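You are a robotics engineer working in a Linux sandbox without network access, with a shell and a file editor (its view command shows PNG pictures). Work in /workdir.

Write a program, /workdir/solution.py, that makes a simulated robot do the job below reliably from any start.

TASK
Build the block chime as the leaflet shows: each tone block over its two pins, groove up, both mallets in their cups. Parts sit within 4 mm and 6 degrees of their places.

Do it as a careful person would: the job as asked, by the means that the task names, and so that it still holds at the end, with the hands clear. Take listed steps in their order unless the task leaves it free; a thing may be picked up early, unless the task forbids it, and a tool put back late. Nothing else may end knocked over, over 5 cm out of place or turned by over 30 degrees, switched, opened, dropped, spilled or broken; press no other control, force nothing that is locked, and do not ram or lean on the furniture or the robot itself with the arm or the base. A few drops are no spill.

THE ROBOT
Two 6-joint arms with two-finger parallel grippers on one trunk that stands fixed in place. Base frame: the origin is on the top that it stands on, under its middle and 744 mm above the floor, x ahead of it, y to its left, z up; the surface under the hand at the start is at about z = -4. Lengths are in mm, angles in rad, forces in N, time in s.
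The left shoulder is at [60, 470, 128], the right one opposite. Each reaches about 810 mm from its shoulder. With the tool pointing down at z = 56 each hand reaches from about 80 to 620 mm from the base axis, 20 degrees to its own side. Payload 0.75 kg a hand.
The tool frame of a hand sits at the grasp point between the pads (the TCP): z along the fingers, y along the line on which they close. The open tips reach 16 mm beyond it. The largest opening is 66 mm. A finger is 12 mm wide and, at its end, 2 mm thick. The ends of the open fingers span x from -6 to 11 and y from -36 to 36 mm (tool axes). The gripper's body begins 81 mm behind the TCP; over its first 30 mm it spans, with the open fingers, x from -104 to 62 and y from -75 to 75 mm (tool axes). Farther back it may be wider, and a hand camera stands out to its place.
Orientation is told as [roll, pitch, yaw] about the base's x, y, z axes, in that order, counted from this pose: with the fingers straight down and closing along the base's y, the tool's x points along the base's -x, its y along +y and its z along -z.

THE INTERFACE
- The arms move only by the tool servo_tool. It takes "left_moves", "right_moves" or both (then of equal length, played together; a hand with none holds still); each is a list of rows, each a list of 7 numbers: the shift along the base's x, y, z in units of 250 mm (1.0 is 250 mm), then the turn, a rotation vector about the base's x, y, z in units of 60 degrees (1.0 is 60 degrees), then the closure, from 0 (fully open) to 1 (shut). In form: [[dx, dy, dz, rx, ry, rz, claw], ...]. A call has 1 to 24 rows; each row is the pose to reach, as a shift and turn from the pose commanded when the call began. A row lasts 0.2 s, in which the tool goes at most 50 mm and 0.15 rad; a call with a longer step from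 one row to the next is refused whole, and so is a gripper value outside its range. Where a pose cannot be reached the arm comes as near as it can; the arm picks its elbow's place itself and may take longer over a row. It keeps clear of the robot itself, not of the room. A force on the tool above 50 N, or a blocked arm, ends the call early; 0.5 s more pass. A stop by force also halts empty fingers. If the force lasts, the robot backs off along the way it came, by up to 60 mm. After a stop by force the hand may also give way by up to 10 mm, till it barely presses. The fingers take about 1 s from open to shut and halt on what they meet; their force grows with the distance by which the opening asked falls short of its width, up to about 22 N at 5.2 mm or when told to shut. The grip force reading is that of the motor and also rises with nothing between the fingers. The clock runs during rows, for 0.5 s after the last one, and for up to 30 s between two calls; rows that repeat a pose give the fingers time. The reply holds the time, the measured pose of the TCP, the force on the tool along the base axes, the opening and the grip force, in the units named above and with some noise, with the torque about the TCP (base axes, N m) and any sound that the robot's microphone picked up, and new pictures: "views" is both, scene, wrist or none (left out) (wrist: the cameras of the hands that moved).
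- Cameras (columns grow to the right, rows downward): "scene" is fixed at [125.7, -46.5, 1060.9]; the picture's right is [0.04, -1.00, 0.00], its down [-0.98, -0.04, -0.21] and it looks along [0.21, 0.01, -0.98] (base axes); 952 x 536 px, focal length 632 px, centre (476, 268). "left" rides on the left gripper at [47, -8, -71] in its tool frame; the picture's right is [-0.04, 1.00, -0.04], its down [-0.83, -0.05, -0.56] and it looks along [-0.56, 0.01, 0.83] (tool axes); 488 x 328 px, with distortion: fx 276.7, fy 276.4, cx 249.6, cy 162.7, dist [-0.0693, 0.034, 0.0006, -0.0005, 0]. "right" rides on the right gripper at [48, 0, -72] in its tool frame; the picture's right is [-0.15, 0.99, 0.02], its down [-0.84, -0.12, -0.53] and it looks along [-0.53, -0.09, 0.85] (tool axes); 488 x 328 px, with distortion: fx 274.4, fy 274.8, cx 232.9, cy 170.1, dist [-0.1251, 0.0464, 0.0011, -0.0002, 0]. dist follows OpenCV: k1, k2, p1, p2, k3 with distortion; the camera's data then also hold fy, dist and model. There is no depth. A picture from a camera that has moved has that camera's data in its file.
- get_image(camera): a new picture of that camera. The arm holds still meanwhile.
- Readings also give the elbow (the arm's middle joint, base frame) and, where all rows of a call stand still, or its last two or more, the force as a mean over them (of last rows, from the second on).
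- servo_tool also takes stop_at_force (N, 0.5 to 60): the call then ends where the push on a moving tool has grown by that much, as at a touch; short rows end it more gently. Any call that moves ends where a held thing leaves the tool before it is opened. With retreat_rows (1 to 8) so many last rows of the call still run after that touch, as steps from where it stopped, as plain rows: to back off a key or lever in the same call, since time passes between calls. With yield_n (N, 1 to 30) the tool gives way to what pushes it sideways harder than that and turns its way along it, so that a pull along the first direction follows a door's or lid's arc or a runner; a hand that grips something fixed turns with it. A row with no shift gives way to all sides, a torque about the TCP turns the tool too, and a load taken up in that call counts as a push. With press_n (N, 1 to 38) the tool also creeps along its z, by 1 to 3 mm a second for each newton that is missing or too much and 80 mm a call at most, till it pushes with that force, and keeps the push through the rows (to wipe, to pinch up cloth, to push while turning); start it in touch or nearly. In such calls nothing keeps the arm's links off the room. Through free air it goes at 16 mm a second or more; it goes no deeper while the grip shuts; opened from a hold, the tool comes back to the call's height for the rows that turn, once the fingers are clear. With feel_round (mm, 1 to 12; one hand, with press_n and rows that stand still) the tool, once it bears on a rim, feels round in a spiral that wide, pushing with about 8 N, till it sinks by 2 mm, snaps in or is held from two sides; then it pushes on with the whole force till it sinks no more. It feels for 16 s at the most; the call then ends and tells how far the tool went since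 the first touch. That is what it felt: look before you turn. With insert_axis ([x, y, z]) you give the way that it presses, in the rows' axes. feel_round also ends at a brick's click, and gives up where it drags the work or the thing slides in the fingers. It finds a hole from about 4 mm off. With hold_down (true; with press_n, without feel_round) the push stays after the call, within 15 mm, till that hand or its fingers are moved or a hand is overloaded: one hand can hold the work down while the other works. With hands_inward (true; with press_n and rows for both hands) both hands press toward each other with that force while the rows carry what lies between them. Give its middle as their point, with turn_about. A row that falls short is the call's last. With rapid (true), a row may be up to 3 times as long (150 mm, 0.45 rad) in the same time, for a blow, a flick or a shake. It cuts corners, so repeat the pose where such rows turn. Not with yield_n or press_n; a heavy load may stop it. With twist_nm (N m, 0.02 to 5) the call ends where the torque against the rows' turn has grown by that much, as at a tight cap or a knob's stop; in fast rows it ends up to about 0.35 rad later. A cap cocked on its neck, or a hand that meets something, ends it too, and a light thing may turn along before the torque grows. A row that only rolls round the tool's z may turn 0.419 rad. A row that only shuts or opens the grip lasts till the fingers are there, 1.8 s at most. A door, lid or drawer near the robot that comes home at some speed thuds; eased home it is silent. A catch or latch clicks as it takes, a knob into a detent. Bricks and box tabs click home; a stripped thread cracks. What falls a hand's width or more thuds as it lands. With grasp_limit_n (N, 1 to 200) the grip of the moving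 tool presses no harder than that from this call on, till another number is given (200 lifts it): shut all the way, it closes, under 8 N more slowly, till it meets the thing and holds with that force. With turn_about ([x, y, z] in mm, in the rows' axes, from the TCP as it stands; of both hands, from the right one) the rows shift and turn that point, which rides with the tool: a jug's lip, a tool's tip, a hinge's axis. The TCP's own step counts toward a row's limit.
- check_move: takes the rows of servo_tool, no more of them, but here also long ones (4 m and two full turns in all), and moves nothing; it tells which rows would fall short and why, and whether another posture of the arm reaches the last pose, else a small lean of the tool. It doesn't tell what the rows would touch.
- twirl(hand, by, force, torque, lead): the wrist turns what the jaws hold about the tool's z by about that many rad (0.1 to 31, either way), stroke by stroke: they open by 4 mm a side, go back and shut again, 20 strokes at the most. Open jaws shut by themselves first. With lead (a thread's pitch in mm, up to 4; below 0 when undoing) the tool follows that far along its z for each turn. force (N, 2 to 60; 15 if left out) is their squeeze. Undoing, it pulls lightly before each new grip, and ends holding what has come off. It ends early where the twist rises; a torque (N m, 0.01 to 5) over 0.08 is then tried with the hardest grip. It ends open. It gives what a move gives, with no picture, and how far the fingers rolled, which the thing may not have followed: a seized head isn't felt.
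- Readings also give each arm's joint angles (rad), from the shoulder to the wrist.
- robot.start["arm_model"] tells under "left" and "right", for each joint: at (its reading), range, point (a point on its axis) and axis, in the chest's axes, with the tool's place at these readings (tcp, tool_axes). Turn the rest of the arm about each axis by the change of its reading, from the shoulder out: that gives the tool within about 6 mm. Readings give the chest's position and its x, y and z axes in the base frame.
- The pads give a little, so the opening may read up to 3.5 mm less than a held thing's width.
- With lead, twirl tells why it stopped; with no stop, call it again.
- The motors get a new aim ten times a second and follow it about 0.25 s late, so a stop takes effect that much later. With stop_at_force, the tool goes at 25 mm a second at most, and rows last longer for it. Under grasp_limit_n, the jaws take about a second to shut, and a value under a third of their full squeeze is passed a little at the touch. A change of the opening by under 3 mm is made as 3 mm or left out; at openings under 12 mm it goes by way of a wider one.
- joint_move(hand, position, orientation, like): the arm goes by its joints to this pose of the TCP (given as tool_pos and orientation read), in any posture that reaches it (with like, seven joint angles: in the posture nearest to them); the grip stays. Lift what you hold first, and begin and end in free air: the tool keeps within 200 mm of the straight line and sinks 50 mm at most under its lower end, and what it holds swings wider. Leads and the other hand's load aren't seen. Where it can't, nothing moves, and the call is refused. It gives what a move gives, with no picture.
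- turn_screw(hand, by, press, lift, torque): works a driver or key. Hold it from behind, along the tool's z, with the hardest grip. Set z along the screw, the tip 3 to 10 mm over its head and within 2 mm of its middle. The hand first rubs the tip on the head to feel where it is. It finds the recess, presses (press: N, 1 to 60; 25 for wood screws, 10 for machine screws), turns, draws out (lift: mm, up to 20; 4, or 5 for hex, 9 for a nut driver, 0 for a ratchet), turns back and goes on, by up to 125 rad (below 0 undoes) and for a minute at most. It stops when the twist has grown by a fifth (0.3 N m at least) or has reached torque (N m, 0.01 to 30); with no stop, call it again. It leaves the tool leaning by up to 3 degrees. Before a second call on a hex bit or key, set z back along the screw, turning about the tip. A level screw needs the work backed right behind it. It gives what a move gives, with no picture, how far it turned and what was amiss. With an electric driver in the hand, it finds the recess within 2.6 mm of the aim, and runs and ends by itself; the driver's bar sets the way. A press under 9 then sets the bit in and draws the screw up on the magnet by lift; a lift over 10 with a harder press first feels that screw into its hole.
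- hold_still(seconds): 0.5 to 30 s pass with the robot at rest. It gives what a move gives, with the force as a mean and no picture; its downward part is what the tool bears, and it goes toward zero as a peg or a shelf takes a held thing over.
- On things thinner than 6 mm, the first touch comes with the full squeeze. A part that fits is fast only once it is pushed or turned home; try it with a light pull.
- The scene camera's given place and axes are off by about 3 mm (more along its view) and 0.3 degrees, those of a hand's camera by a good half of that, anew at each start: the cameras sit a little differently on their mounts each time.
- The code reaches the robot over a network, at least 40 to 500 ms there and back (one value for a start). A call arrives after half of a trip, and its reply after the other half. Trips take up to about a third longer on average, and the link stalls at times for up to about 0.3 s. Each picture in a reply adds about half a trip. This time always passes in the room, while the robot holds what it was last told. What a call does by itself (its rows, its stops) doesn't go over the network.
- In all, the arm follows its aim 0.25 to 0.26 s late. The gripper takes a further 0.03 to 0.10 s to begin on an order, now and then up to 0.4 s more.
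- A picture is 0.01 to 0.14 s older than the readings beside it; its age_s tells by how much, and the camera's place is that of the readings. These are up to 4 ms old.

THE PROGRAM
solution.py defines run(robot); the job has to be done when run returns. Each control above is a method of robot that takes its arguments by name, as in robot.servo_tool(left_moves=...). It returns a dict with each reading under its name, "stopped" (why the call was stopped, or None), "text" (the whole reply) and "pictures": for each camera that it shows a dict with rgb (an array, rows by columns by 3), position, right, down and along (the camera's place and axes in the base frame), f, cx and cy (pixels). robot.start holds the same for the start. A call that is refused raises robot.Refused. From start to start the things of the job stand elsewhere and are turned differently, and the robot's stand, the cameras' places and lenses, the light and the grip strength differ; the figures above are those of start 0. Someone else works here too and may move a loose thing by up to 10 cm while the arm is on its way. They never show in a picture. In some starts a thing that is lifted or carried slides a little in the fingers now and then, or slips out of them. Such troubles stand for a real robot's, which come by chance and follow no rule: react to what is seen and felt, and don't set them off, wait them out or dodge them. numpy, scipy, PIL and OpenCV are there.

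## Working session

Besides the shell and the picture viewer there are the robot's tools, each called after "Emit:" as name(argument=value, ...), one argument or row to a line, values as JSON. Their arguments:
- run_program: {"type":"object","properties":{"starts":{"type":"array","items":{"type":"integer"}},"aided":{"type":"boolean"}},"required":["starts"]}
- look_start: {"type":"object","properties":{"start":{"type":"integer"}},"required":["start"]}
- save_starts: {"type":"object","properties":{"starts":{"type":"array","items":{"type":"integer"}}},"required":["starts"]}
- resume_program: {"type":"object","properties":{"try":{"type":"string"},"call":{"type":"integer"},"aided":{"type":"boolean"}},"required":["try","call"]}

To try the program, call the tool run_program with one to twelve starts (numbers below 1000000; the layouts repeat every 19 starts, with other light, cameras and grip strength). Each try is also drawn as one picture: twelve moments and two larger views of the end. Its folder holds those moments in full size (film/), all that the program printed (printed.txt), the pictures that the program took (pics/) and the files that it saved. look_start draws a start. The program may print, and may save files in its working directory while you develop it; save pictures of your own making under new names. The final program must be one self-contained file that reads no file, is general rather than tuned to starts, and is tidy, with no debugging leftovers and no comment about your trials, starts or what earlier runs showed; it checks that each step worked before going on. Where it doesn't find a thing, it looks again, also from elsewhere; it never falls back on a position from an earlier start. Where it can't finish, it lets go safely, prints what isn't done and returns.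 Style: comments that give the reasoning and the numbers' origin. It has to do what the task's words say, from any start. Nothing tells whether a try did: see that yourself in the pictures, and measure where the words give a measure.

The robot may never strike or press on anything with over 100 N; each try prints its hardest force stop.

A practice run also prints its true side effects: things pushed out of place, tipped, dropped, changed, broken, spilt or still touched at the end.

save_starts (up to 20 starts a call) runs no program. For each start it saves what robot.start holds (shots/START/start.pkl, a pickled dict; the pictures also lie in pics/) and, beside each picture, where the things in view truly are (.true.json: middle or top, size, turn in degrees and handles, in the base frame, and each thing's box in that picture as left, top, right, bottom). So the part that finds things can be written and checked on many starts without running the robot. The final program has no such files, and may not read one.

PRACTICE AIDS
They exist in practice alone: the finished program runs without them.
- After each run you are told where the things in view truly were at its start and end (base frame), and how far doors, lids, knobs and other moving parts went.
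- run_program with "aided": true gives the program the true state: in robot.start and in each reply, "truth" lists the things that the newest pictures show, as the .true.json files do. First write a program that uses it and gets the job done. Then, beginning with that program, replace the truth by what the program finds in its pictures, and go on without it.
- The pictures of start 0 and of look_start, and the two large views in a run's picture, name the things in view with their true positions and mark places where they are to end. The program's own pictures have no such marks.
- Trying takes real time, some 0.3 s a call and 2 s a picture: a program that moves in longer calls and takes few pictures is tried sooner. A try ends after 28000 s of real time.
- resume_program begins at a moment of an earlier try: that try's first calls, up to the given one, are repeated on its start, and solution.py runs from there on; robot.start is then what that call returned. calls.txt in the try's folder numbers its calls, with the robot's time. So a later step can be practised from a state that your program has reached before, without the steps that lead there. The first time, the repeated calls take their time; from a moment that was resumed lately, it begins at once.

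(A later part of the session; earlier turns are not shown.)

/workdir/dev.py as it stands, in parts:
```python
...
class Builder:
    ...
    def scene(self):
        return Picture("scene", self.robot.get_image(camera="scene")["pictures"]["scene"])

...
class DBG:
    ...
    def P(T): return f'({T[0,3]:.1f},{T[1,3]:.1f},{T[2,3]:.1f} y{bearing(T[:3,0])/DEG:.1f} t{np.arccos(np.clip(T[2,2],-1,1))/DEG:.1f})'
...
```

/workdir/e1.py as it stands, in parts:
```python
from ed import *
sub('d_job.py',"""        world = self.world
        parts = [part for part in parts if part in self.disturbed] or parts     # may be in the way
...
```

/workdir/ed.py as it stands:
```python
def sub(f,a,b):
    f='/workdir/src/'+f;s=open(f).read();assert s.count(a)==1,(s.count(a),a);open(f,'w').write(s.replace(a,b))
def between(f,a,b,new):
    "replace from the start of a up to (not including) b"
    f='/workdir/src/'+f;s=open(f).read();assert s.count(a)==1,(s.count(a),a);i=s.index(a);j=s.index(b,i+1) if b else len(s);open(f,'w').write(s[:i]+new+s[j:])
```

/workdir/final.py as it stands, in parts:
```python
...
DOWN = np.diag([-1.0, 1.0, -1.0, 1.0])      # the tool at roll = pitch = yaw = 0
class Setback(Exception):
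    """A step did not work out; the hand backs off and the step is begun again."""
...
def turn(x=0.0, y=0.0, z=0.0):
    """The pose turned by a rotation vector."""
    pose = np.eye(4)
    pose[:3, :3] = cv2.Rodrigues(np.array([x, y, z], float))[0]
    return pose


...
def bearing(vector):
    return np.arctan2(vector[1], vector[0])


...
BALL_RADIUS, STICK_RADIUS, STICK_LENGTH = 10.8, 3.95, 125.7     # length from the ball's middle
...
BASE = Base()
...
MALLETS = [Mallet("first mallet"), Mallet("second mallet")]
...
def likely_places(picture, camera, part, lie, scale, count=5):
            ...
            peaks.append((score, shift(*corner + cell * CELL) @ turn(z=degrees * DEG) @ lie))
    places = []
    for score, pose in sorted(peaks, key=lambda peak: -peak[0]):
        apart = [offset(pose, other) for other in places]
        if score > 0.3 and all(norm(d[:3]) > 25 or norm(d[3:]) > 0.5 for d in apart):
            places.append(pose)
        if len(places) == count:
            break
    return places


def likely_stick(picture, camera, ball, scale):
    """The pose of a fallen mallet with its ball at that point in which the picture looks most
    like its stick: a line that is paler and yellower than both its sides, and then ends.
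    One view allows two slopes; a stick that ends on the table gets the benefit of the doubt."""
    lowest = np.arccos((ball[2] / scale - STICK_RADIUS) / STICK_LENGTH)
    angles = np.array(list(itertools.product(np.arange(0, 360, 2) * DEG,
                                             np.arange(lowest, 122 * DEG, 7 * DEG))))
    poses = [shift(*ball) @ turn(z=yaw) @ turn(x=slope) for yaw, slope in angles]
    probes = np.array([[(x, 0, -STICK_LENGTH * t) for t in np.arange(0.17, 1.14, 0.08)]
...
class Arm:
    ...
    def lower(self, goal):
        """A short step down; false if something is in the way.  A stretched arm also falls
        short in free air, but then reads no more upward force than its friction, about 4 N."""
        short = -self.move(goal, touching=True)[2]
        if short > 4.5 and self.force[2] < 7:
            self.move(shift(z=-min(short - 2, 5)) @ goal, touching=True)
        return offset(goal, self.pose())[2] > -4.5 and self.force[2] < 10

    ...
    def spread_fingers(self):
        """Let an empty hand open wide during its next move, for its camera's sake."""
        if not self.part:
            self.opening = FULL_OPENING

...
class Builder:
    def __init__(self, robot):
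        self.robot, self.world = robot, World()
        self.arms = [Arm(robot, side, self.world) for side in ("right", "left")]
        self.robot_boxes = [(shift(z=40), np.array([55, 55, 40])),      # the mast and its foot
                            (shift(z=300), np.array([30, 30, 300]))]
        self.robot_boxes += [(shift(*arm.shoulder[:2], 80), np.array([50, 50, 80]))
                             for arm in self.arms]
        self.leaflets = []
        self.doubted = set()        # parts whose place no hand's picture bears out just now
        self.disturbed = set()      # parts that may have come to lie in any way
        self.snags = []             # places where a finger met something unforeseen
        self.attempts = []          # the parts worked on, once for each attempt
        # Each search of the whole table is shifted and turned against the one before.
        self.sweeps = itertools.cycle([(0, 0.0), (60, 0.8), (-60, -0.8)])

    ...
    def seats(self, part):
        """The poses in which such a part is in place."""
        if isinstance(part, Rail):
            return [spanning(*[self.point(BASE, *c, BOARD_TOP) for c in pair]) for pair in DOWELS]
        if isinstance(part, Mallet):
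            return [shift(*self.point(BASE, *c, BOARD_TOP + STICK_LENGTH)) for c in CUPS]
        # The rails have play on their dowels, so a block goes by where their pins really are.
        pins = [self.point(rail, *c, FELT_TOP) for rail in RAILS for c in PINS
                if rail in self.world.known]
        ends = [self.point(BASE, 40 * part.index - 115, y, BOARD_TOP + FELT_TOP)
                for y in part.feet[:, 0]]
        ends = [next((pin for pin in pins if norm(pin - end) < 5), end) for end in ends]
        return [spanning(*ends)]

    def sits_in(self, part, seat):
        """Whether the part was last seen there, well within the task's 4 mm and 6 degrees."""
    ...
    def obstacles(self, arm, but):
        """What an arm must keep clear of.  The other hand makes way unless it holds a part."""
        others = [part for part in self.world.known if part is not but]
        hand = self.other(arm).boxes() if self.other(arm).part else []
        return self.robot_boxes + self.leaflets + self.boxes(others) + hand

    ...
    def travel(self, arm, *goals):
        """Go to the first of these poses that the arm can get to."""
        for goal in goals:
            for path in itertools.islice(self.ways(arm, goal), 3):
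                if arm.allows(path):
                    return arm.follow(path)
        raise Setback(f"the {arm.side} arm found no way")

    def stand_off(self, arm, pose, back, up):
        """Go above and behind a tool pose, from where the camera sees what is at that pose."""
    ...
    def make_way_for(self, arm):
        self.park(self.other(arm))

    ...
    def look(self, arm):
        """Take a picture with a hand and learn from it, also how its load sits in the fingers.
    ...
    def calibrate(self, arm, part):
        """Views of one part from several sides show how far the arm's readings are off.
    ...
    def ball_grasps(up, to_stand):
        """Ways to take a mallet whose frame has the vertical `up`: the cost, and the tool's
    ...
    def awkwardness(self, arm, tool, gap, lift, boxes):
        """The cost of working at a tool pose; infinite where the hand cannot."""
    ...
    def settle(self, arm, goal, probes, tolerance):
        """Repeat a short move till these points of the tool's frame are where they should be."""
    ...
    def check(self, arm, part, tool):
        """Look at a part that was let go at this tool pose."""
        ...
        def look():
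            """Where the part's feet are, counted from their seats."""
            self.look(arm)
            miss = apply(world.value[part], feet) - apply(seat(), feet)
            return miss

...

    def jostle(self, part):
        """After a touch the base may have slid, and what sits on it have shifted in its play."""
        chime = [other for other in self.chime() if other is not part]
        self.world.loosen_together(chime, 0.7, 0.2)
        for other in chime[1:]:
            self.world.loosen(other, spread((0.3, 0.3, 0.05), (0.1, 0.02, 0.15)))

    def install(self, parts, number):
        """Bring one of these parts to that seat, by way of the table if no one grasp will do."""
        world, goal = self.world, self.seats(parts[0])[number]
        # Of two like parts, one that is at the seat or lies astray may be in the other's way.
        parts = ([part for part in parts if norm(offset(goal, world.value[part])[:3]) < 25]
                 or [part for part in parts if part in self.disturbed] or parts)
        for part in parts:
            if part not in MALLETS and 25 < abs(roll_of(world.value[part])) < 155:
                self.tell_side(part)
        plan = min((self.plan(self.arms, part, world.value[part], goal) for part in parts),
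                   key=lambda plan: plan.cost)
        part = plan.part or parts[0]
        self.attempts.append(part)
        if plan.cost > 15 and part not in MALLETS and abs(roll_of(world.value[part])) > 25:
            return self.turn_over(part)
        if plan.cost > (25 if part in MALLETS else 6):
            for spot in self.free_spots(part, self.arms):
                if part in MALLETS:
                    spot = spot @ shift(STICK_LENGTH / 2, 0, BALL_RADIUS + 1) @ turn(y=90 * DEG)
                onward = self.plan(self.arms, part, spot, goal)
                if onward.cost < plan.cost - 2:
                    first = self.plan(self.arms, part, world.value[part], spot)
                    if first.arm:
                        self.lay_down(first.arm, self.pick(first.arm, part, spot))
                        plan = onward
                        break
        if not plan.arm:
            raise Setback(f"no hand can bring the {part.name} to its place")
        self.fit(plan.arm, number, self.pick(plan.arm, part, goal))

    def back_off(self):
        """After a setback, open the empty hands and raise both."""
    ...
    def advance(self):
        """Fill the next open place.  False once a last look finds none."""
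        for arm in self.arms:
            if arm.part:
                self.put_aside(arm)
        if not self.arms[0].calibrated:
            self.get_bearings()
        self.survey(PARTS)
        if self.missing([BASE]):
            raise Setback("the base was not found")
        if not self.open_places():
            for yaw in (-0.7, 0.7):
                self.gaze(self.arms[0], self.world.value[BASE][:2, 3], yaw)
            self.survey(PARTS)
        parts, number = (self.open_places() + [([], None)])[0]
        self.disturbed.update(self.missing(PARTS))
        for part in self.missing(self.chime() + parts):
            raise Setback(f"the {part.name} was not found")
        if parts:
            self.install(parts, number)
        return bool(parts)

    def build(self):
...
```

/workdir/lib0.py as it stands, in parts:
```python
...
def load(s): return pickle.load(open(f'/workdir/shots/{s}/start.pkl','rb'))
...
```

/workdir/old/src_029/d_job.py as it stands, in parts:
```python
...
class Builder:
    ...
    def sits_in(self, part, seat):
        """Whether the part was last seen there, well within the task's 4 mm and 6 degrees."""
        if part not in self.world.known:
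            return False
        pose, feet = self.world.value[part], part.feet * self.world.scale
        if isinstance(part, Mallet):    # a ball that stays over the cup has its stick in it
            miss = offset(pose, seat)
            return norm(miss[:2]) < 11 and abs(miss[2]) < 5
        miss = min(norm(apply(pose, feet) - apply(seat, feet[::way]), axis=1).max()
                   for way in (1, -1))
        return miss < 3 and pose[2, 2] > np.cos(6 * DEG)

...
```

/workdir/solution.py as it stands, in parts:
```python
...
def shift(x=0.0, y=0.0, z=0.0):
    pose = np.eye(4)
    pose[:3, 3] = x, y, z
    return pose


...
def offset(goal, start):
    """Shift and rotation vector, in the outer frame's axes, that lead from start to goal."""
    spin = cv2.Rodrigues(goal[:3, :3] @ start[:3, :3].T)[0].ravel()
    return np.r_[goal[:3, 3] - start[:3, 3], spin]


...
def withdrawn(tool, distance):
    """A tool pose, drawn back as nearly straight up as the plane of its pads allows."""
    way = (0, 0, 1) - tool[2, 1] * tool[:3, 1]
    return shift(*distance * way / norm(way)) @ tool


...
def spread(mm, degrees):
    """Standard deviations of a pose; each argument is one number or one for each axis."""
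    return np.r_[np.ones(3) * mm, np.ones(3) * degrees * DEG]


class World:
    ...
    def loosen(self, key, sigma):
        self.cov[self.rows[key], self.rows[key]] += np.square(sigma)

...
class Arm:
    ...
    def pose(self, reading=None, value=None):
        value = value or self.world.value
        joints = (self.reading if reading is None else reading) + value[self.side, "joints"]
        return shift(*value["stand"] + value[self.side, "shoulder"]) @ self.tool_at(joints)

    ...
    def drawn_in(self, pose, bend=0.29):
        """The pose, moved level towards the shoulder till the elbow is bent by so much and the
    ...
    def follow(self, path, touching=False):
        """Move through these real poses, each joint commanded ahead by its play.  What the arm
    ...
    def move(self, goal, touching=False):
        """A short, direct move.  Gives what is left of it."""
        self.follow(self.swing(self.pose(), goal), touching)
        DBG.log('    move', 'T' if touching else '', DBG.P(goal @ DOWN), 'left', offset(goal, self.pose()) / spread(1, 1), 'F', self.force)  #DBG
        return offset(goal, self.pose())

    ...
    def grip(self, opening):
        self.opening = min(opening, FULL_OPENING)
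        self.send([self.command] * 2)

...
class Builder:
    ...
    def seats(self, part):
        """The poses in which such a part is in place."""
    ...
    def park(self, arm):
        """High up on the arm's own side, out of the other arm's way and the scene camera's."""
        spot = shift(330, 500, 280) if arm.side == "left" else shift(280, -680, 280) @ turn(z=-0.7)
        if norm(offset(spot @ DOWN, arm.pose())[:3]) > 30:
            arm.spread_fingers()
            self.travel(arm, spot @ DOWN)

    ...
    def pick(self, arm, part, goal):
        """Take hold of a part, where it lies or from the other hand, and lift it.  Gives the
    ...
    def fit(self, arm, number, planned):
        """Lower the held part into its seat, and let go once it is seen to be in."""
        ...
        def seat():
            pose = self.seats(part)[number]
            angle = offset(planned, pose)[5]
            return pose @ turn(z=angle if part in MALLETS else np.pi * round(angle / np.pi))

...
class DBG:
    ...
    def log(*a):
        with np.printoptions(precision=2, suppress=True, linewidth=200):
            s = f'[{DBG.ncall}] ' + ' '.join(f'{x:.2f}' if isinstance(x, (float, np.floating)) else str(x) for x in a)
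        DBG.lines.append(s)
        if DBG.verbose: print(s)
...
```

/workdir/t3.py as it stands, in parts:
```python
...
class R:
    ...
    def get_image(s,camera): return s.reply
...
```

```bash
cd /workdir && sed -n 505,540p runs/035_start254/log.txt | cut -c1-220; ls runs/035_start254 | head; sed -n 600,620p runs/035_start254/calls.txt | cut -c1-200; python - <<'E'
import json,glob
f=sorted(glob.glob('/workdir/shots/*/pics/*scene.true.json'))[0]
d=json.load(open(f));print([x for x in (d if isinstance(d,list) else d.get('things',d)) if 'mallet' in json.dumps(x)])
E
```

```text
[578]   travel right (350.7,-306.1,201.9 y29.6 t5.9) room 18.00 ends 30.00 30.00 1 201.90
[580]   look right bas:94/109 1ra:7/7 2ra:5/7 yel:8/8 gre:22/22 blu:48/48 pur:73/73 2ma:28/28 s 1.0013 [ 0.15 -0.02  0.4  -0.38 -1.48 -2.52]
[580] PLACED second mallet (418.8,-270.6,141.2 y-0.1 t0.3) [6.85 2.2  0.35] False
[580] SETBACK the second mallet is not seen to sit true in its place
[582] PICK second mallet right (418.8,-270.6,141.2 y-0.1 t0.3) cost 0.01 grasp (1.2,0.7,2.3 y30.0 t8.0) open 35.63
[583]   travel right (376.6,-294.9,183.5 y29.9 t7.7) room 18.00 ends 30.00 30.00 1 183.54
[585]   look right bas:68/86 1ra:8/8 2ra:5/7 yel:15/15 gre:31/31 blu:50/50 pur:82/82 2ma:27/28 s 1.0013 [ 0.15 -0.01  0.4  -0.39 -1.48 -2.51]
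[586]   travel right (420.0,-269.9,175.6 y29.9 t7.7) room 9.17 ends 30.00 21.17 1 175.56
[588]   look right bas:33/53[0.58] 1ra:5/5 2ra:6/6 ora:13/13 yel:45/45 gre:72/72 blu:67/67 pur:78/78 2ma:25/27 s 1.0013 [ 0.15 -0.01  0.4  -0.39 -1.48 -2.51]
[589]     move  (419.8,-270.2,163.5 y29.9 t7.7) left [ 0.54  0.61  0.42 -0.1  -0.16  0.01] F [ 0.7 -0.3  2.5]
[590]     move T (419.8,-270.1,150.5 y29.9 t7.7) left [-2.   -0.76  0.12  0.2  -0.26 -0.09] F [0.6 0.6 2.4]
[591]     move T (419.8,-270.1,143.5 y29.9 t7.7) left [-0.96 -0.33  0.6   0.09 -0.06 -0.05] F [7.5 3.8 1.5]
[592]   gap 18.70 21.63
[593]     move  (419.8,-270.1,182.2 y29.9 t7.7) left [-1.27 -0.45  1.38  0.15 -0.16 -0.  ] F [ 1.3  1.1 -3.1]
[594]   travel right (427.7,-263.8,201.4 y30.0 t8.0) room 20.75 ends 8.97 29.17 1 201.41
[596]   look bas:33/38 1ra:11/12 2ra:6/7 red:20/20 ora:49/49 yel:80/80 gre:71/71 blu:78/78 pur:79/79 2ma:52/55 hold (-2.3,-0.1,-1.1 y-30.1 t5.3) d [ 0.21 -0.39 -1.14 -1.02  2.87 -0.15]
[596]    feet [ 6.3   6.54 28.94]
[597]   travel right (414.5,-271.0,184.4 y29.9 t5.3) room 1.59 ends 28.29 13.59 1 184.37
[599]   look bas:39/50 1ra:9/11 2ra:5/6 red:8/8 ora:35/35 yel:66/66 gre:82/82 blu:77/77 pur:80/80 2ma:50/53 hold (-2.4,-0.1,-1.0 y-30.1 t5.2) d [ 0.07  0.   -0.07  0.03  0.06 -0.04]
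[599]    feet [-0.94  0.65 17.2 ]
[600]     move  (414.6,-271.0,173.3 y29.9 t5.2) left [ 1.53  0.96  2.21  0.1  -0.25 -0.15] F [5.3 2.9 8.3]
[601]     move  (414.6,-271.0,173.3 y29.9 t5.2) left [ 0.41  1.15  0.39  0.11  0.09 -0.05] F [-4.5 -1.2 -1.1]
[602]     move  (414.6,-271.0,173.3 y29.9 t5.2) left [ 0.31  0.04  0.08  0.16  0.24 -0.07] F [-5.1 -3.6 -2.3]
[603]   probe F [0.5 0.2 2.6]
[604]   look bas:31/44[0.67] 1ra:6/7 2ra:4/5 ora:16/16 yel:43/43 gre:77/77 blu:59/59 pur:76/76 2ma:44/44 hold (-1.9,-0.1,-2.1 y-30.0 t4.2) d [-0.55  0.02  1.08 -0.02  1.04 -0.02]
[604]    feet [-1.07 -1.36 -4.65]
[605]     move T (414.0,-271.1,159.5 y29.9 t4.2) left [-0.14  0.48 -1.17 -0.02  0.01  0.06] F [6.1 3.7 0.2]
[606]     move T (414.0,-271.1,158.8 y29.9 t4.2) left [ 0.27  0.58 -0.11 -0.07  0.11  0.05] F [1.1 0.4 2.2]
[607]     move T (414.0,-271.1,150.8 y29.9 t4.2) left [ 0.01  0.5  -1.02 -0.07  0.11  0.05] F [1.  0.3 2.2]
[608]     move T (414.0,-271.1,142.8 y29.9 t4.2) left [-0.25  0.42 -2.83 -0.1   0.16  0.04] F [1.5 0.6 2.4]
[611]   travel right (396.4,-280.5,205.6 y29.8 t4.0) room 18.00 ends 30.00 30.00 1 205.64
[613]   look right bas:55/72 1ra:4/7[0.6] 2ra:9/12 red:1/1 ora:24/24 yel:46/46 gre:45/45 blu:80/80 pur:91/91 2ma:26/27 s 1.0013 [ 0.15 -0.01  0.4  -0.4  -1.47 -2.51]
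[614]   travel right (353.0,-305.4,205.6 y29.8 t4.0) room 18.00 ends 30.00 30.00 1 205.64
[616]   look right bas:58/59 1ra:7/7 2ra:5/7 ora:5/5 yel:12/12 gre:29/29 blu:51/51 pur:79/79 2ma:28/28 s 1.0013 [ 0.15 -0.01  0.4  -0.4  -1.47 -2.51]
[616] PLACED second mallet (406.3,-274.4,141.5 y-0.0 t0.1) [-5.84 -1.65  0.64] True
[616] PICK first mallet right (231.2,-425.9,131.0 y0.1 t0.0) cost 0.10 grasp (1.3,0.0,2.3 y0.0 t8.0) open 35.63
calls.txt
film
film.png
log.txt
pics
printed.txt
rec.pkl
solution.py
600 713.0 s servo_tool
601 714.0 s servo_tool
602 714.9 s servo_tool
603 716.5 s servo_tool
604 716.6 s get_image
605 718.8 s servo_tool
606 719.8 s servo_tool
607 720.8 s servo_tool
608 721.8 s servo_tool
609 723.0 s servo_tool
610 724.6 s servo_tool
611 724.8 s check_move
612 725.9 s servo_tool
613 726.0 s get_image
614 726.4 s check_move
615 727.8 s servo_tool
616 727.9 s get_image
617 728.2 s check_move
618 732.0 s servo_tool
619 732.1 s get_image
620 732.3 s check_move
[{'name': 'mallet', 'centre': [287.0, -331.0, 72.0], 'size': [23.0, 23.0, 142.0], 'yaw': -84.0, 'tilt': 1, 'foot_top_z': [1.0, 143.0]}, {'name': 'mallet', 'centre': [291.0, -399.0, 72.0], 'size': [23.0, 23.0, 142.0], 'yaw': -84.0, 'tilt': 1, 'foot_top_z': [1.0, 143.0], 'box': [720, 292, 733, 304]}]
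```

```bash
cd /workdir && export OMP_NUM_THREADS=1 && cat > s_rel.py <<'E'

# practice only: when does a released mallet tip?
def truth(b, arm, seat):
    r = b.robot.get_image(camera=arm.side)
    ms = [t for t in r.get('truth', []) if t['name'].startswith('mallet')]
    if not ms: return 'none'
    t = min(ms, key=lambda t: norm(np.array(t['centre'][:2]) - seat[:2, 3]))
    return '%d,%d,%d t%d' % (*t['centre'], t.get('tilt', 0))
MODE = [0]
def release(self, arm):
    part, tool = arm.part, arm.pose(); seat = tool @ arm.hold
    arm.part = None
    self.world.loosen(part, spread((6, 6, 2), 1)); self.world.value[part] = seat
    out = [truth(self, arm, seat)]; gap = arm.gap
    if MODE[0] == 0:
        arm.grip(gap + 8); out.append(truth(self, arm, seat))
    elif MODE[0] == 1:
        for more in (-1, 2.5, 6, 14):
            arm.grip(gap + more); out.append('%.1f ' % arm.gap + truth(self, arm, seat))
    else:
        arm.grip(gap + 18); out.append(truth(self, arm, seat))
    arm.follow([arm.drawn_in(withdrawn(tool, height)) for height in (8, 16, 28, 45)])
    out.append(truth(self, arm, seat))
    DBG.log('REL', MODE[0], ' | '.join(out))
Builder.release = release
def script(b):
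    arm = b.arms[0]; part = arm.part
    n = int(np.argmin([norm(offset(s, b.world.value[part])[:2]) for s in b.seats(part)]))
    planned = b.world.value[part]
    arm.move(shift(z=20) @ arm.pose())
    for i in range(18):
        MODE[0] = i % 3
        try:
            if not arm.part: planned = b.pick(arm, part, b.seats(part)[n])
            b.fit(arm, n, planned)
        except Setback as why: DBG.log('SETBACK', why)
    b.park(arm)
E
python build.py resume 035:254 604 s_rel.py && tail -c 300 solution.py
```

```text
.world.value[part]
    arm.move(shift(z=20) @ arm.pose())
    for i in range(18):
        MODE[0] = i % 3
        try:
            if not arm.part: planned = b.pick(arm, part, b.seats(part)[n])
            b.fit(arm, n, planned)
        except Setback as why: DBG.log('SETBACK', why)
    b.park(arm)
```

Emit:
resume_program(
  try="035_start254",
  call=604,
  aided=true,
)

```text
start 254: the program ran to its end; ended at 1331 s after 744 calls; force stops 0; side effects: none; picture: runs/036_start254/film.png
truly, at the start (base frame, mm): chime base middle [382.0, -141.0, 21.0], turned -90.0 degrees; pinned rail middle [238.0, -164.0, 20.0], turned -102.0 degrees; pinned rail middle [115.0, -223.0, 20.0], turned 84.0 degrees; red grooved tone block middle [395.0, -391.0, 8.0], turned -7.0 degrees; orange grooved tone block middle [277.0, 210.0, 8.0], turned -179.0 degrees; yellow grooved tone block middle [310.0, -531.0, 8.0], turned -173.0 degrees; green grooved tone block middle [422.0, 138.0, 8.0], turned -175.0 degrees; blue grooved tone block middle [482.0, -521.0, 8.0], turned 46.0 degrees; purple grooved tone block middle [158.0, 42.0, 8.0], turned 47.0 degrees; mallet middle [233.0, -366.0, 73.0], turned -91.0 degrees; mallet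 middle [230.0, -429.0, 73.0], turned -92.0 degrees; slim dark foil packet middle [265.0, 270.0, 9.0], turned -1.0 degrees; slim copper foil packet middle [435.0, 266.0, 9.0], turned -1.0 degrees; slim silver foil packet middle [267.0, 350.0, 9.0], turned -1.0 degrees; slim copper foil packet middle [437.0, 346.0, 9.0], turned -1.0 degrees; leaflet middle [621.0, -111.0, 124.0], turned -88.0 degrees
truly, at the end (base frame, mm): chime base middle [379.0, -142.0, 21.0], turned -91.0 degrees; pinned rail middle [324.0, -125.0, 36.0], turned -84.0 degrees; pinned rail middle [434.0, -129.0, 36.0], turned 82.0 degrees; red grooved tone block middle [382.0, -28.0, 45.0], turned -2.0 degrees; orange grooved tone block middle [379.0, -68.0, 45.0], turned -2.0 degrees; yellow grooved tone block middle [378.0, -108.0, 45.0], turned 178.0 degrees; green grooved tone block middle [377.0, -148.0, 45.0], turned -2.0 degrees; blue grooved tone block middle [377.0, -187.0, 45.0], turned -2.0 degrees; purple grooved tone block middle [377.0, -226.0, 45.0], turned -2.0 degrees; mallet middle [405.0, -275.0, 84.0], turned -86.0 degrees; mallet middle [230.0, -429.0, 73.0], turned -92.0 degrees; short divider middle [291.0, -681.0, 19.0], turned -91.0 degrees; short divider middle [256.0, -680.0, 19.0], turned -91.0 degrees; long divider middle [326.0, -682.0, 19.0], turned -91.0 degrees; short divider middle [221.0, -680.0, 19.0], turned -91.0 degrees; long divider middle [360.0, -682.0, 19.0], turned -91.0 degrees
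[1348] END calls 1348 pics 198 real s 654.81 cpu 78.01
```

```bash
cd /workdir && grep -E "REL|PLACED|SETBACK|CRASH" runs/036_start254/log.txt | sed 's/second mallet//' | cut -c1-200 | grep -v "not seen to sit"
```

```text
[629] REL 0 409,-273,84 t0 | 409,-272,84 t1 | 409,-271,84 t2
[635] PLACED  (410.4,-269.3,141.4 y0.0 t0.1) [-1.57  3.13  0.52] True
[675] REL 1 409,-273,84 t1 | 18.3 409,-272,84 t1 | 20.3 412,-272,84 t2 | 24.6 412,-272,84 t2 | 32.4 412,-272,84 t2 | 412,-272,84 t2
[681] PLACED  (416.5,-270.2,141.4 y-0.0 t0.1) [4.31 2.4  0.6 ] True
[720] REL 2 410,-273,85 t1 | 412,-272,84 t0 | 412,-272,84 t0
[726] PLACED  (414.4,-271.8,141.4 y0.1 t0.2) [1.61 0.58 0.59] True
[764] REL 0 410,-273,84 t1 | 410,-275,84 t3 | 409,-275,84 t4
[770] PLACED  (409.4,-277.2,141.2 y0.1 t0.5) [-4.78 -4.93  0.38] False
[812] REL 1 410,-273,85 t0 | 18.7 410,-273,84 t0 | 21.8 410,-272,84 t0 | 24.6 411,-273,84 t1 | 32.8 410,-271,84 t1 | 410,-271,84 t1
[818] PLACED  (412.8,-270.1,141.4 y0.0 t0.1) [-0.14  2.64  0.6 ] True
[850] REL 2 409,-273,84 t1 | 407,-273,84 t3 | 407,-273,84 t3
[856] PLACED  (407.0,-273.1,141.1 y0.1 t0.3) [-5.42 -0.46  0.27] True
[890] REL 0 410,-273,84 t0 | 410,-273,84 t0 | 410,-273,84 t0
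[896] PLACED  (412.8,-272.6,141.4 y-0.1 t0.2) [0.6  0.33 0.6 ] True
[934] REL 1 409,-273,84 t0 | 18.7 409,-273,84 t0 | 20.7 413,-271,84 t4 | 25.0 413,-271,84 t4 | 32.8 413,-271,84 t4 | 413,-271,84 t4
[940] PLACED  (418.8,-269.9,141.5 y-0.0 t0.2) [6.59 3.11 0.72] False
[972] REL 2 409,-274,84 t1 | 408,-274,84 t2 | 408,-274,84 t2
[978] PLACED  (408.8,-273.5,141.1 y0.1 t0.1) [-2.58 -0.43  0.33] True
[1007] REL 0 409,-273,84 t0 | 409,-273,84 t0 | 409,-273,84 t0
[1013] PLACED  (411.9,-272.5,141.4 y-0.1 t0.1) [-0.02  0.84  0.58] True
[1048] REL 1 409,-274,85 t0 | 18.3 409,-274,84 t1 | 20.7 409,-273,84 t0 | 24.6 412,-271,84 t4 | 32.4 412,-271,84 t4 | 412,-271,84 t4
[1054] PLACED  (418.1,-269.3,141.7 y-0.3 t0.2) [6.5  4.47 0.87] False
[1085] REL 2 409,-273,84 t0 | 413,-272,84 t4 | 413,-272,84 t4
[1091] PLACED  (418.8,-270.6,141.3 y0.0 t0.2) [7.99 3.22 0.48] False
[1121] REL 0 407,-274,84 t1 | 407,-275,84 t2 | 407,-275,84 t2
[1127] PLACED  (409.3,-277.0,141.8 y0.1 t0.1) [-1.54 -2.95  1.03] True
[1177] REL 1 408,-274,84 t1 | 18.3 408,-274,84 t1 | 20.7 406,-274,84 t2 | 24.6 406,-274,84 t2 | 32.4 406,-274,84 t2 | 406,-274,84 t2
[1183] PLACED  (407.2,-275.2,141.6 y0.0 t0.2) [-3.03 -1.15  0.8 ] True
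[1215] REL 2 408,-274,84 t1 | 408,-273,84 t1 | 408,-275,84 t0
[1221] PLACED  (410.6,-274.9,141.4 y-0.0 t0.1) [ 0.47 -0.88  0.62] True
[1252] REL 0 407,-274,84 t0 | 407,-274,84 t0 | 407,-274,84 t0
[1258] PLACED  (409.3,-274.2,141.6 y-0.0 t0.4) [0.42 0.67 0.8 ] True
[1298] REL 1 406,-275,84 t1 | 18.7 406,-275,84 t1 | 20.7 409,-273,84 t2 | 24.6 410,-273,84 t2 | 32.8 410,-273,84 t2 | 410,-273,84 t2
[1304] PLACED  (414.6,-272.1,141.5 y-0.3 t0.0) [5.33 2.48 0.75] False
[1340] REL 2 405,-275,84 t1 | 405,-275,84 t2 | 405,-275,84 t2
[1346] PLACED  (406.4,-275.3,141.2 y-0.0 t0.1) [-2.42 -0.43  0.43] True
```

```bash
cd /workdir && export OMP_NUM_THREADS=1 && grep -n "def finger" -A14 src/b_see.py && cat > /tmp/e.py <<'E'
import sys; sys.path.insert(0,'/workdir')
from ed import sub
sub('d_job.py','''        self.attempts = []          # the parts worked on, once for each attempt
''','''        self.nudged = []            # the mallets, once for each time that they were set upright
''')
sub('d_job.py','''        if isinstance(part, Mallet):
            # A ball that stays over the cup has its stick in it.  Leaning by all the cup's play
            # takes the mallet's middle about 4 mm off, so it is then set in anew, up to thrice.
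            miss, lean = offset(pose, seat), 5 if self.attempts.count(part) < 4 else 12
            return norm(miss[:2]) < lean and abs(miss[2]) < 5
''','''        if isinstance(part, Mallet):        # a ball that stays over the cup has its stick in it
            miss = offset(pose, seat)
            return norm(miss[:2]) < 12 and abs(miss[2]) < 5
''')
sub('d_job.py','''        return places

    # ---- moving about
''','''        return places

    def leaning(self):
        """The mallets that lean in their cups, each with the number of its seat.  All of a cup's
        play takes the ball 8 mm off, and the mallet's middle to the limit of 4 mm."""
        return [(mallet, i) for mallet in MALLETS for i, seat in enumerate(self.seats(mallet))
                if self.sits_in(mallet, seat)
                and norm(offset(self.world.value[mallet], seat)[:2]) > 4]

    # ---- moving about
''')
sub('d_job.py','''    def jostle(self, part):
''','''    def straighten(self, mallet, number):
        """Nudge a leaning mallet upright, by all but closing the fingers round its ball.  A
        real grip would not do: the pads often tip a mallet as they let go of it."""
        world, width = self.world, 2 * BALL_RADIUS * self.world.scale
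        self.nudged.append(mallet)
        seat = self.seats(mallet)[number]
        lean = turn(z=bearing(offset(world.value[mallet], seat)))
        options = []
        for arm in self.arms:
            boxes = self.obstacles(arm, mallet)
            for cost, grasp in self.ball_grasps((0, 0, 1), True):
                cost += 40 * (1 - abs(grasp[0, 1]))     # the fingers should close along the lean
                cost += self.awkwardness(arm, seat @ lean @ grasp, width + 24, 32, boxes)
                options.append((cost, arm, lean @ grasp))
        _, arm, grasp = min(options, key=lambda option: option[0])
        DBG.log('STRAIGHTEN', mallet.name, arm.side, _, offset(world.value[mallet], seat)[:3], DBG.P(grasp @ DOWN))  #DBG
        self.calibrate(arm, BASE)
        self.make_way_for(arm)
        arm.spread_fingers()
        self.stand_off(arm, seat @ grasp, 20, 40)
        if mallet not in self.look(arm)[1]:
            raise Setback(f"the {mallet.name} is not seen in its cup")

        tool, arm.opening = self.seats(mallet)[number] @ grasp, width + 24
        self.travel(arm, withdrawn(tool, 32))
        self.settle(arm, withdrawn(tool, 20), [(0, 0, 0)], 1.2)
        if not all(arm.lower(withdrawn(tool, height)) for height in (7, 0)):
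            raise Setback(f"a finger met something beside the {mallet.name}")
        self.settle(arm, tool, [(0, 0, 0)], 1.2)
        arm.grip(width + 1)
        arm.part, arm.hold = mallet, inv(grasp)
        self.release(arm)
        self.check(arm, mallet, tool)
        DBG.log('UPRIGHT', mallet.name, offset(world.value[mallet], self.seats(mallet)[number])[:3])  #DBG

    def jostle(self, part):
''')
sub('d_job.py','''        self.attempts.append(part)
''','')
sub('d_job.py','''        """Fill the next open place.  False once a last look finds none."""
''','''        """Fill the next open place, or else set a mallet upright.  False once a last look
        finds nothing left to do."""
''')
sub('d_job.py','''        if parts:
            self.install(parts, number)
        return bool(parts)
''','''        leaning = [entry for entry in self.leaning() if self.nudged.count(entry[0]) < 3]
        if parts:
            self.install(parts, number)
        elif leaning:
            self.straighten(*leaning[0])
        return bool(parts or leaning)
''')
E
python /tmp/e.py && cat > s_rel.py <<'E'

# practice only: does the nudge set a mallet upright?
def truth(b, arm, seat):
    r = b.robot.get_image(camera=arm.side)
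    ms = [t for t in r.get('truth', []) if t['name'].startswith('mallet')]
    if not ms: return 'none'
    t = min(ms, key=lambda t: norm(np.array(t['centre'][:2]) - seat[:2, 3]))
    return '%d,%d,%d t%d' % (*t['centre'], t.get('tilt', 0))
def script(b):
    arm = b.arms[0]
    for i in range(16):
        part = MALLETS[i % 2]
        n = int(np.argmin([norm(offset(s, b.world.value[part])[:2]) for s in b.seats(part)]))
        try:
            for _ in range(4):
                for m, k in b.leaning()[:1]:
                    before = truth(b, arm, b.seats(m)[k]); b.straighten(m, k)
                    DBG.log('REL', before, '->', truth(b, arm, b.seats(m)[k]))
            b.fit(arm, n, b.pick(arm, part, b.seats(part)[n]))
        except Setback as why: DBG.log('SETBACK', why); b.back_off()
    b.build()
E
python build.py dev && python build.py resume 035:254 650 s_rel.py && python -m pyflakes final.py; awk 'length>100' final.py
```

```text
7:def finger(gap, side):
8-    """Cross-sections of a finger in the tool's frame: a wedge, 11 x 2 mm at its end."""
9-    return np.array([[(x, side * (gap / 2 + y), z) for x in xs for y in ys] for z, xs, ys in [
10-        (16, (-4, 7), (0, 2)), (-20, (-19, 17), (2, 15)), (-45, (-27, 25), (4, 26)),
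11-        (-62, (-30, 30), (4, 42))]])
12-
13-
14-class Picture:
15-    """One picture, its lens, and the place of its camera as the robot gives it."""
16-
17-    def __init__(self, camera, data):
18-        self.camera = camera
19-        self.rgb = np.asarray(data["rgb"], np.float32)
20-        left, _, right = np.linalg.svd(np.array([data["right"], data["down"], data["along"]]).T)
21-        self.pose = shift(*data["position"])
python3.13: No module named pyflakes
```

Emit:
resume_program(
  try="035_start254",
  call=650,
  aided=true,
)

```text
start 254: the program ran to its end; ended at 1433 s after 725 calls; force stops 0; side effects: none; picture: runs/037_start254/film.png
truly, at the start (base frame, mm): chime base middle [382.0, -141.0, 21.0], turned -90.0 degrees; pinned rail middle [238.0, -164.0, 20.0], turned -102.0 degrees; pinned rail middle [115.0, -223.0, 20.0], turned 84.0 degrees; red grooved tone block middle [395.0, -391.0, 8.0], turned -7.0 degrees; orange grooved tone block middle [277.0, 210.0, 8.0], turned -179.0 degrees; yellow grooved tone block middle [310.0, -531.0, 8.0], turned -173.0 degrees; green grooved tone block middle [422.0, 138.0, 8.0], turned -175.0 degrees; blue grooved tone block middle [482.0, -521.0, 8.0], turned 46.0 degrees; purple grooved tone block middle [158.0, 42.0, 8.0], turned 47.0 degrees; mallet middle [233.0, -366.0, 73.0], turned -91.0 degrees; mallet middle [230.0, -429.0, 73.0], turned -92.0 degrees; slim dark foil packet middle [265.0, 270.0, 9.0], turned -1.0 degrees; slim copper foil packet middle [435.0, 266.0, 9.0], turned -1.0 degrees; slim silver foil packet middle [267.0, 350.0, 9.0], turned -1.0 degrees; slim copper foil packet middle [437.0, 346.0, 9.0], turned -1.0 degrees; leaflet middle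 [621.0, -111.0, 124.0], turned -88.0 degrees
truly, at the end (base frame, mm): chime base middle [380.0, -142.0, 21.0], turned -91.0 degrees; pinned rail middle [325.0, -125.0, 36.0], turned -84.0 degrees; pinned rail middle [435.0, -128.0, 36.0], turned 82.0 degrees; red grooved tone block middle [382.0, -28.0, 45.0], turned -1.0 degrees; orange grooved tone block middle [379.0, -67.0, 45.0], turned -1.0 degrees; yellow grooved tone block middle [379.0, -108.0, 45.0], turned 179.0 degrees; green grooved tone block middle [378.0, -148.0, 45.0], turned -1.0 degrees; blue grooved tone block middle [379.0, -187.0, 45.0], turned -1.0 degrees; purple grooved tone block middle [379.0, -226.0, 45.0], turned -1.0 degrees; mallet middle [409.0, -274.0, 84.0], turned -88.0 degrees; mallet middle [348.0, -273.0, 84.0], turned -69.0 degrees; short divider middle [291.0, -681.0, 19.0], turned -91.0 degrees; short divider middle [256.0, -680.0, 19.0], turned -91.0 degrees; short divider middle [221.0, -680.0, 19.0], turned -91.0 degrees; long divider middle [326.0, -682.0, 19.0], turned -91.0 degrees; long divider middle [360.0, -682.0, 19.0], turned -91.0 degrees
The chime is built.
[1375] END calls 1375 pics 158 real s 664.95 cpu 74.57
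```

```bash
cd /workdir && grep -E "REL|STRAIGHTEN|UPRIGHT|SETBACK|CRASH" runs/037_start254/log.txt | sed 's/ mallet//' | cut -c1-200
```

```text
[651] STRAIGHTEN first right 0.07 [-1.15  4.6   0.32] (1.3,0.3,2.3 y14.1 t8.0)
[671] UPRIGHT first [-0.6  -1.07 -0.33]
[672] REL 349,-270,84 t2 -> 349,-273,84 t1
[673] STRAIGHTEN second right 0.34 [-5.52 -1.78  0.29] (0.4,-1.3,2.3 y-72.2 t8.0)
[690] UPRIGHT second [ 1.07 -1.   -0.4 ]
[691] REL 407,-274,84 t4 -> 411,-273,84 t0
[796] STRAIGHTEN first right 0.23 [5.21 1.83 1.21] (-0.4,1.3,2.3 y109.4 t8.0)
[814] UPRIGHT first [1.34 3.86 0.58]
[815] REL 352,-271,84 t3 -> 351,-271,84 t2
[816] STRAIGHTEN first right 0.18 [1.34 3.86 0.58] (1.3,-0.4,2.3 y-19.1 t8.0)
[834] UPRIGHT first [ 7.48 -3.14  0.07]
[835] REL 351,-271,84 t2 -> 353,-274,84 t4
[836] STRAIGHTEN first right 0.51 [ 7.48 -3.14  0.07] (-0.5,-1.2,2.3 y-112.8 t8.0)
[854] UPRIGHT first [ 4.44 -2.46  0.07]
[855] REL 353,-274,84 t4 -> 352,-273,84 t2
[856] STRAIGHTEN first right 0.53 [ 4.44 -2.46  0.07] (-0.6,-1.2,2.3 y-119.0 t8.0)
[875] UPRIGHT first [-3.42  2.74  0.48]
[876] REL 352,-273,84 t2 -> 348,-271,84 t2
[909] STRAIGHTEN first right 0.87 [-2.87  3.4   1.04] (1.0,0.9,2.3 y40.2 t8.0)
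[928] UPRIGHT first [ 1.61 -0.27  0.27]
[929] REL 348,-271,84 t2 -> 350,-273,84 t0
[1032] STRAIGHTEN first right 0.30 [5.48 4.35 1.22] (-0.8,1.0,2.3 y128.4 t8.0)
[1050] UPRIGHT first [-2.19  3.74  0.83]
[1051] REL 352,-270,84 t3 -> 348,-271,84 t2
[1052] STRAIGHTEN first right 0.02 [-2.19  3.74  0.83] (1.2,0.7,2.3 y30.4 t8.0)
[1070] UPRIGHT first [ 2.97 -2.4   0.18]
[1071] REL 348,-271,84 t2 -> 350,-274,84 t2
[1136] SETBACK the first is not seen to sit true in its place
[1176] SETBACK the first is not where the right hand can take it
[1212] STRAIGHTEN second right 3.43 [-4.42 -1.4   0.54] (0.4,-1.3,2.3 y-72.4 t8.0)
[1231] UPRIGHT second [ 3.66  0.71 -0.12]
[1232] REL 406,-274,84 t3 -> 411,-273,84 t2
[1232] SETBACK the first is not where the right hand can take it
[1312] STRAIGHTEN first right 0.29 [5.52 4.06 1.4 ] (-0.8,1.1,2.3 y126.3 t8.0)
[1330] UPRIGHT first [-1.83 -0.83  0.61]
[1331] REL 351,-271,84 t3 -> 348,-274,84 t1
```

```bash
cd /workdir && W=190 ./lg 037:254 1104 1140; echo ....; W=190 ./lg 037:254 816 835
```

```text
[1104] look right bas:90/106 1ra:8/8 2ra:5/5 yel:5/5 gre:25/25 blu:48/48 pur:65/65 1ma:26/28 2ma:25/28
[1104] PLACED second mallet (412.8,-273.1,141.6 y0.1 t0.2) [ 1.55 -0.17 0.74] True
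[1104] PICK first mallet right (353.2,-275.4,141.7 y-0.1 t0.1) cost 0.04 grasp (1.2,0.7,2.3 y30.0 t8.0) open 35.63
[1105] travel right (311.0,-299.7,184.0 y29.9 t8.0) room 18.00 ends 30.00 30.00 1 184.04
[1107] look right bas:58/73 1ra:1/1 2ra:4/6 red:3/3 ora:11/11 yel:30/30 gre:52/52 blu:78/78 pur:73/73 1ma:24/25 2ma:27/28
[1108] travel right (354.8,-274.7,176.1 y29.9 t8.0) room 9.17 ends 30.00 21.17 1 176.06
[1110] look right bas:111/133 1ra:7/7 2ra:7/8 ora:6/6 yel:15/15 gre:20/20 blu:31/31 pur:72/72 1ma:18/24 2ma:13/13
[1111] move (354.8,-275.0,163.5 y29.9 t8.0) left [-1.53 1.78 0.52 -0.1 0.01 0.11] F [0. 0.3 2.3]
[1112] move (354.8,-275.0,163.5 y29.9 t8.0) left [-0.01 -0.95 1.13 0.27 -0.12 -0.05] F [-1.7 -1.3 0.5]
[1113] move T (354.8,-275.0,150.5 y29.9 t8.0) left [-0.05 -0.19 -1.41 -0.09 0.21 -0.21] F [ 0.3 -0.8 2.2]
[1114] move T (354.8,-275.0,143.5 y29.9 t8.0) left [ 0.69 0.45 -2.12 -0.04 0.11 -0.22] F [ 0.9 -0.3 2.7]
[1115] gap 18.70 21.63
[1116] move (354.8,-275.0,182.1 y29.9 t8.0) left [ 0.65 1. 1.27 -0.13 0.06 -0.15] F [ 0.8 -0.1 -2.3]
[1117] travel right (364.6,-265.4,202.4 y30.2 t7.9) room 11.39 ends 8.08 29.50 1 202.36
[1119] look bas:75/88 2ra:12/15 red:21/21 ora:31/31 yel:38/38 gre:33/33 blu:39/39 pur:49/49 1ma:46/49 hold (-0.2,-0.1,-1.5 y-30.3 t7.8) d [ 0.24 -0.43 -1.36 -1.9 0.28 -0.23]
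[1119] feet [10.32 10.14 30.93]
[1120] travel right (351.4,-272.5,185.0 y29.9 t7.8) room 1.59 ends 28.20 13.59 1 184.97
[1122] look bas:95/114 1ra:1/1 2ra:9/12 red:1/1 ora:18/18 yel:23/23 gre:28/28 blu:26/26 pur:23/23 1ma:45/52 hold (-0.3,-0.2,-1.4 y-30.3 t7.9) d [ 0.1 -0.06 -0.14 -0.04 -0.05 -0.07]
[1122] feet [-0.66 0.92 13.66]
[1123] move (351.5,-272.5,173.8 y29.9 t7.9) left [ 0.48 0.08 -0.3 0.07 0.15 -0. ] F [0.8 0.1 2.4]
[1124] probe F [-0.4 -0.6 2.4]
[1125] look bas:80/91 1ra:1/1 2ra:7/12 ora:5/5 yel:20/20 gre:24/24 blu:24/24 pur:27/27 1ma:39/43 hold (-0.7,-0.2,-0.7 y-30.2 t8.9) d [ 0.35 0.01 -0.65 0.08 -1.01 -0.09]
[1125] feet [ 1.75 1.82 -3.65]
[1126] move T (351.9,-272.3,158.1 y29.7 t8.9) left [-1.62 -0.67 -0.86 0.05 -0.15 -0.12] F [-0.7 1.1 1. ]
[1127] move T (351.9,-272.3,157.5 y29.7 t8.9) left [-1.42 -0.88 -1.4 0.05 -0.15 0.06] F [ 2. 0.6 -1.9]
[1128] move T (351.9,-272.3,149.5 y29.7 t8.9) left [-1.9 -1.47 -6.22 -0.14 0.2 -0.01] F [2.6 1.6 1.6]
[1131] travel right (335.4,-279.1,215.7 y29.7 t8.6) room 18.00 ends 29.21 30.00 1 215.67
[1133] look right bas:60/69 1ra:11/12 2ra:10/13 ora:7/7 yel:21/21 gre:40/40 blu:72/72 pur:86/86 1ma:13/27 2ma:27/28
[1134] travel right (292.0,-303.9,215.7 y29.7 t8.6) room 18.00 ends 30.00 30.00 1 215.67
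[1136] look right bas:58/71 1ra:0/1! 2ra:5/7 red:11/11 ora:23/23 yel:40/40 gre:64/64 blu:70/70 pur:72/73 1ma:5/26! 2ma:28/28
[1136] PLACED first mallet (348.7,-275.5,153.9 y0.0 t0.2) [-1.92 -2.42 13.03] False
[1136] SETBACK the first mallet is not seen to sit true in its place
[1138] PICK second mallet right (412.7,-273.5,141.3 y0.1 t0.2) cost 0.01 grasp (1.2,0.7,2.3 y30.0 t8.0) open 35.63
[1139] travel right (413.8,-272.7,183.6 y30.1 t8.1) room 13.39 ends 30.00 25.39 3 218.29
....
[816] STRAIGHTEN first mallet right 0.18 [1.34 3.86 0.58] (1.3,-0.4,2.3 y-19.1 t8.0)
[817] travel right (334.3,-266.6,183.2 y-19.1 t8.0) room 11.36 ends 30.00 27.79 1 183.23
[820] look right bas:33/39 1ra:1/3! 2ra:17/19 yel:64/65 gre:69/69 blu:52/52 pur:58/58 1ma:25/27 2ma:27/27
[821] travel right (353.2,-273.1,175.2 y-19.1 t8.0) room 6.76 ends 26.27 18.76 1 175.23
[823] move (353.2,-273.1,163.2 y-19.1 t8.0) left [ 0.31 0.05 -0.03 0.18 -0.01 -0.07] F [0.8 0.7 2.6]
[824] move T (353.2,-273.1,150.2 y-19.1 t8.0) left [ 1.59 0.62 0.45 0.09 -0.09 -0.03] F [0.4 0.5 3.3]
[825] move T (353.2,-273.1,143.2 y-19.1 t8.0) left [ 0.54 0.05 0.83 0.13 0.01 -0.09] F [0.6 0.6 4. ]
[829] travel right (334.3,-266.6,203.2 y-19.1 t8.0) room 18.00 ends 28.68 30.00 1 203.23
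[831] look right bas:47/54 1ra:2/2 2ra:15/17 ora:36/36 yel:70/70 gre:73/73 blu:60/60 pur:74/74 1ma:23/28 2ma:28/28
[832] travel right (287.1,-250.2,203.2 y-19.1 t8.0) room 18.00 ends 30.00 30.00 1 203.23
[834] look right bas:92/109 1ra:9/15 2ra:20/23 ora:75/75 yel:63/63 gre:42/42 blu:34/34 pur:91/91 1ma:27/27 2ma:27/27
[834] UPRIGHT first mallet [ 7.48 -3.14 0.07]
[835] REL 351,-271,84 t2 -> 353,-274,84 t4
```

```bash
cd /workdir && python - <<'E'
import pickle,numpy as np
np.set_printoptions(precision=2,suppress=True,linewidth=200)
s,calls,moves,snaps=pickle.load(open('runs/037_start254/rec.pkl','rb'))
for n in range(1124,1131):
    name,kw,r=calls[n-1]
    if name=='servo_tool':
        print(n,np.array(kw['right_moves'])[-1]*[250,250,250,60,60,60,1],len(kw['right_moves']),r['time_s'],r['right_tool_pos'],r['right_wrist_force'],r['right_finger_gap'],r['stopped'],r['text'][:0])
for m in moves:
    if 1124<=m[7]<=1128: print(m[7],'want',(m[3]-m[2])*1e3,'head',m[5],'got',(m[6]-m[2])*1e3,'cmd-read',(m[8]-m[6])*1e3)
print(m[9]*1e3)
E
```

```text
1124 [ 0.9  -0.91 -9.29  0.22  0.24 -0.11  1.  ] 5 1189.4 [350.2, -273.2, 166.8] [-0.4, -0.6, 2.4] 18.7 None 
1126 [ 0.36  0.15 -6.7  -0.45  0.9  -0.14  1.  ] 2 1191.5 [351.4, -273.5, 159.2] [-0.7, 1.1, 1.0] 18.7 None 
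1127 [-1.54  1.09  7.49  0.72 -1.13  0.06  1.  ] 2 1192.5 [351.2, -273.3, 159.1] [2.0, 0.6, -1.9] 18.7 None 
1128 [ 0.47 -0.47 -7.99 -0.15 -0.11  0.03  1.  ] 2 1193.5 [351.7, -272.7, 155.9] [2.6, 1.6, 1.6] 18.7 None 
1129 [0.  0.  0.  0.  0.  0.  0.6] 2 1194.7 [352.2, -272.4, 155.7] [3.6, 2.3, 0.6] 26.5 None 
1130 [ 1.52  3.02 54.    0.32 -0.45  0.06  0.6 ] 5 1196.3 [353.9, -270.0, 202.8] [1.2, 0.7, -3.0] 26.5 None 
1124 want [ -1.84   8.26  21.06   2.17 -27.85  -1.57] head [-1.  1.  1.  1. -1. -1.] got [ -1.02  13.52   8.43   3.15 -17.43  -2.89] cmd-read [ -3.36   6.27  17.49   0.66 -12.65  -0.72]
1126 want [ -3.76  13.18  12.61   2.54 -11.3   -0.33] head [-1.  1.  1.  1. -1. -1.] got [-4.96 19.77  1.27  2.85 -3.95 -3.84] cmd-read [-1.33  5.06 16.2   1.33 -9.59  1.46]
1127 want [ 1.2  -6.12 12.89 -0.31 -9.38  3.55] head [ 1. -1.  1.  1. -1.  1.] got [ 0.46 -0.07  0.44  0.59 -0.32  3.38] cmd-read [  3.28 -17.7   17.32   0.73 -11.29   2.21]
1128 want [  0.75   0.23  31.66  -0.95 -34.54   0.7 ] head [ 1. -1.  1. -1. -1.  1.] got [  1.1    0.14   9.95  -0.9  -17.03   0.53] cmd-read [  2.17 -11.56  26.57  -1.69 -19.74   2.22]
[ 2.71 14.09  6.72  1.41  2.65  1.49]
```

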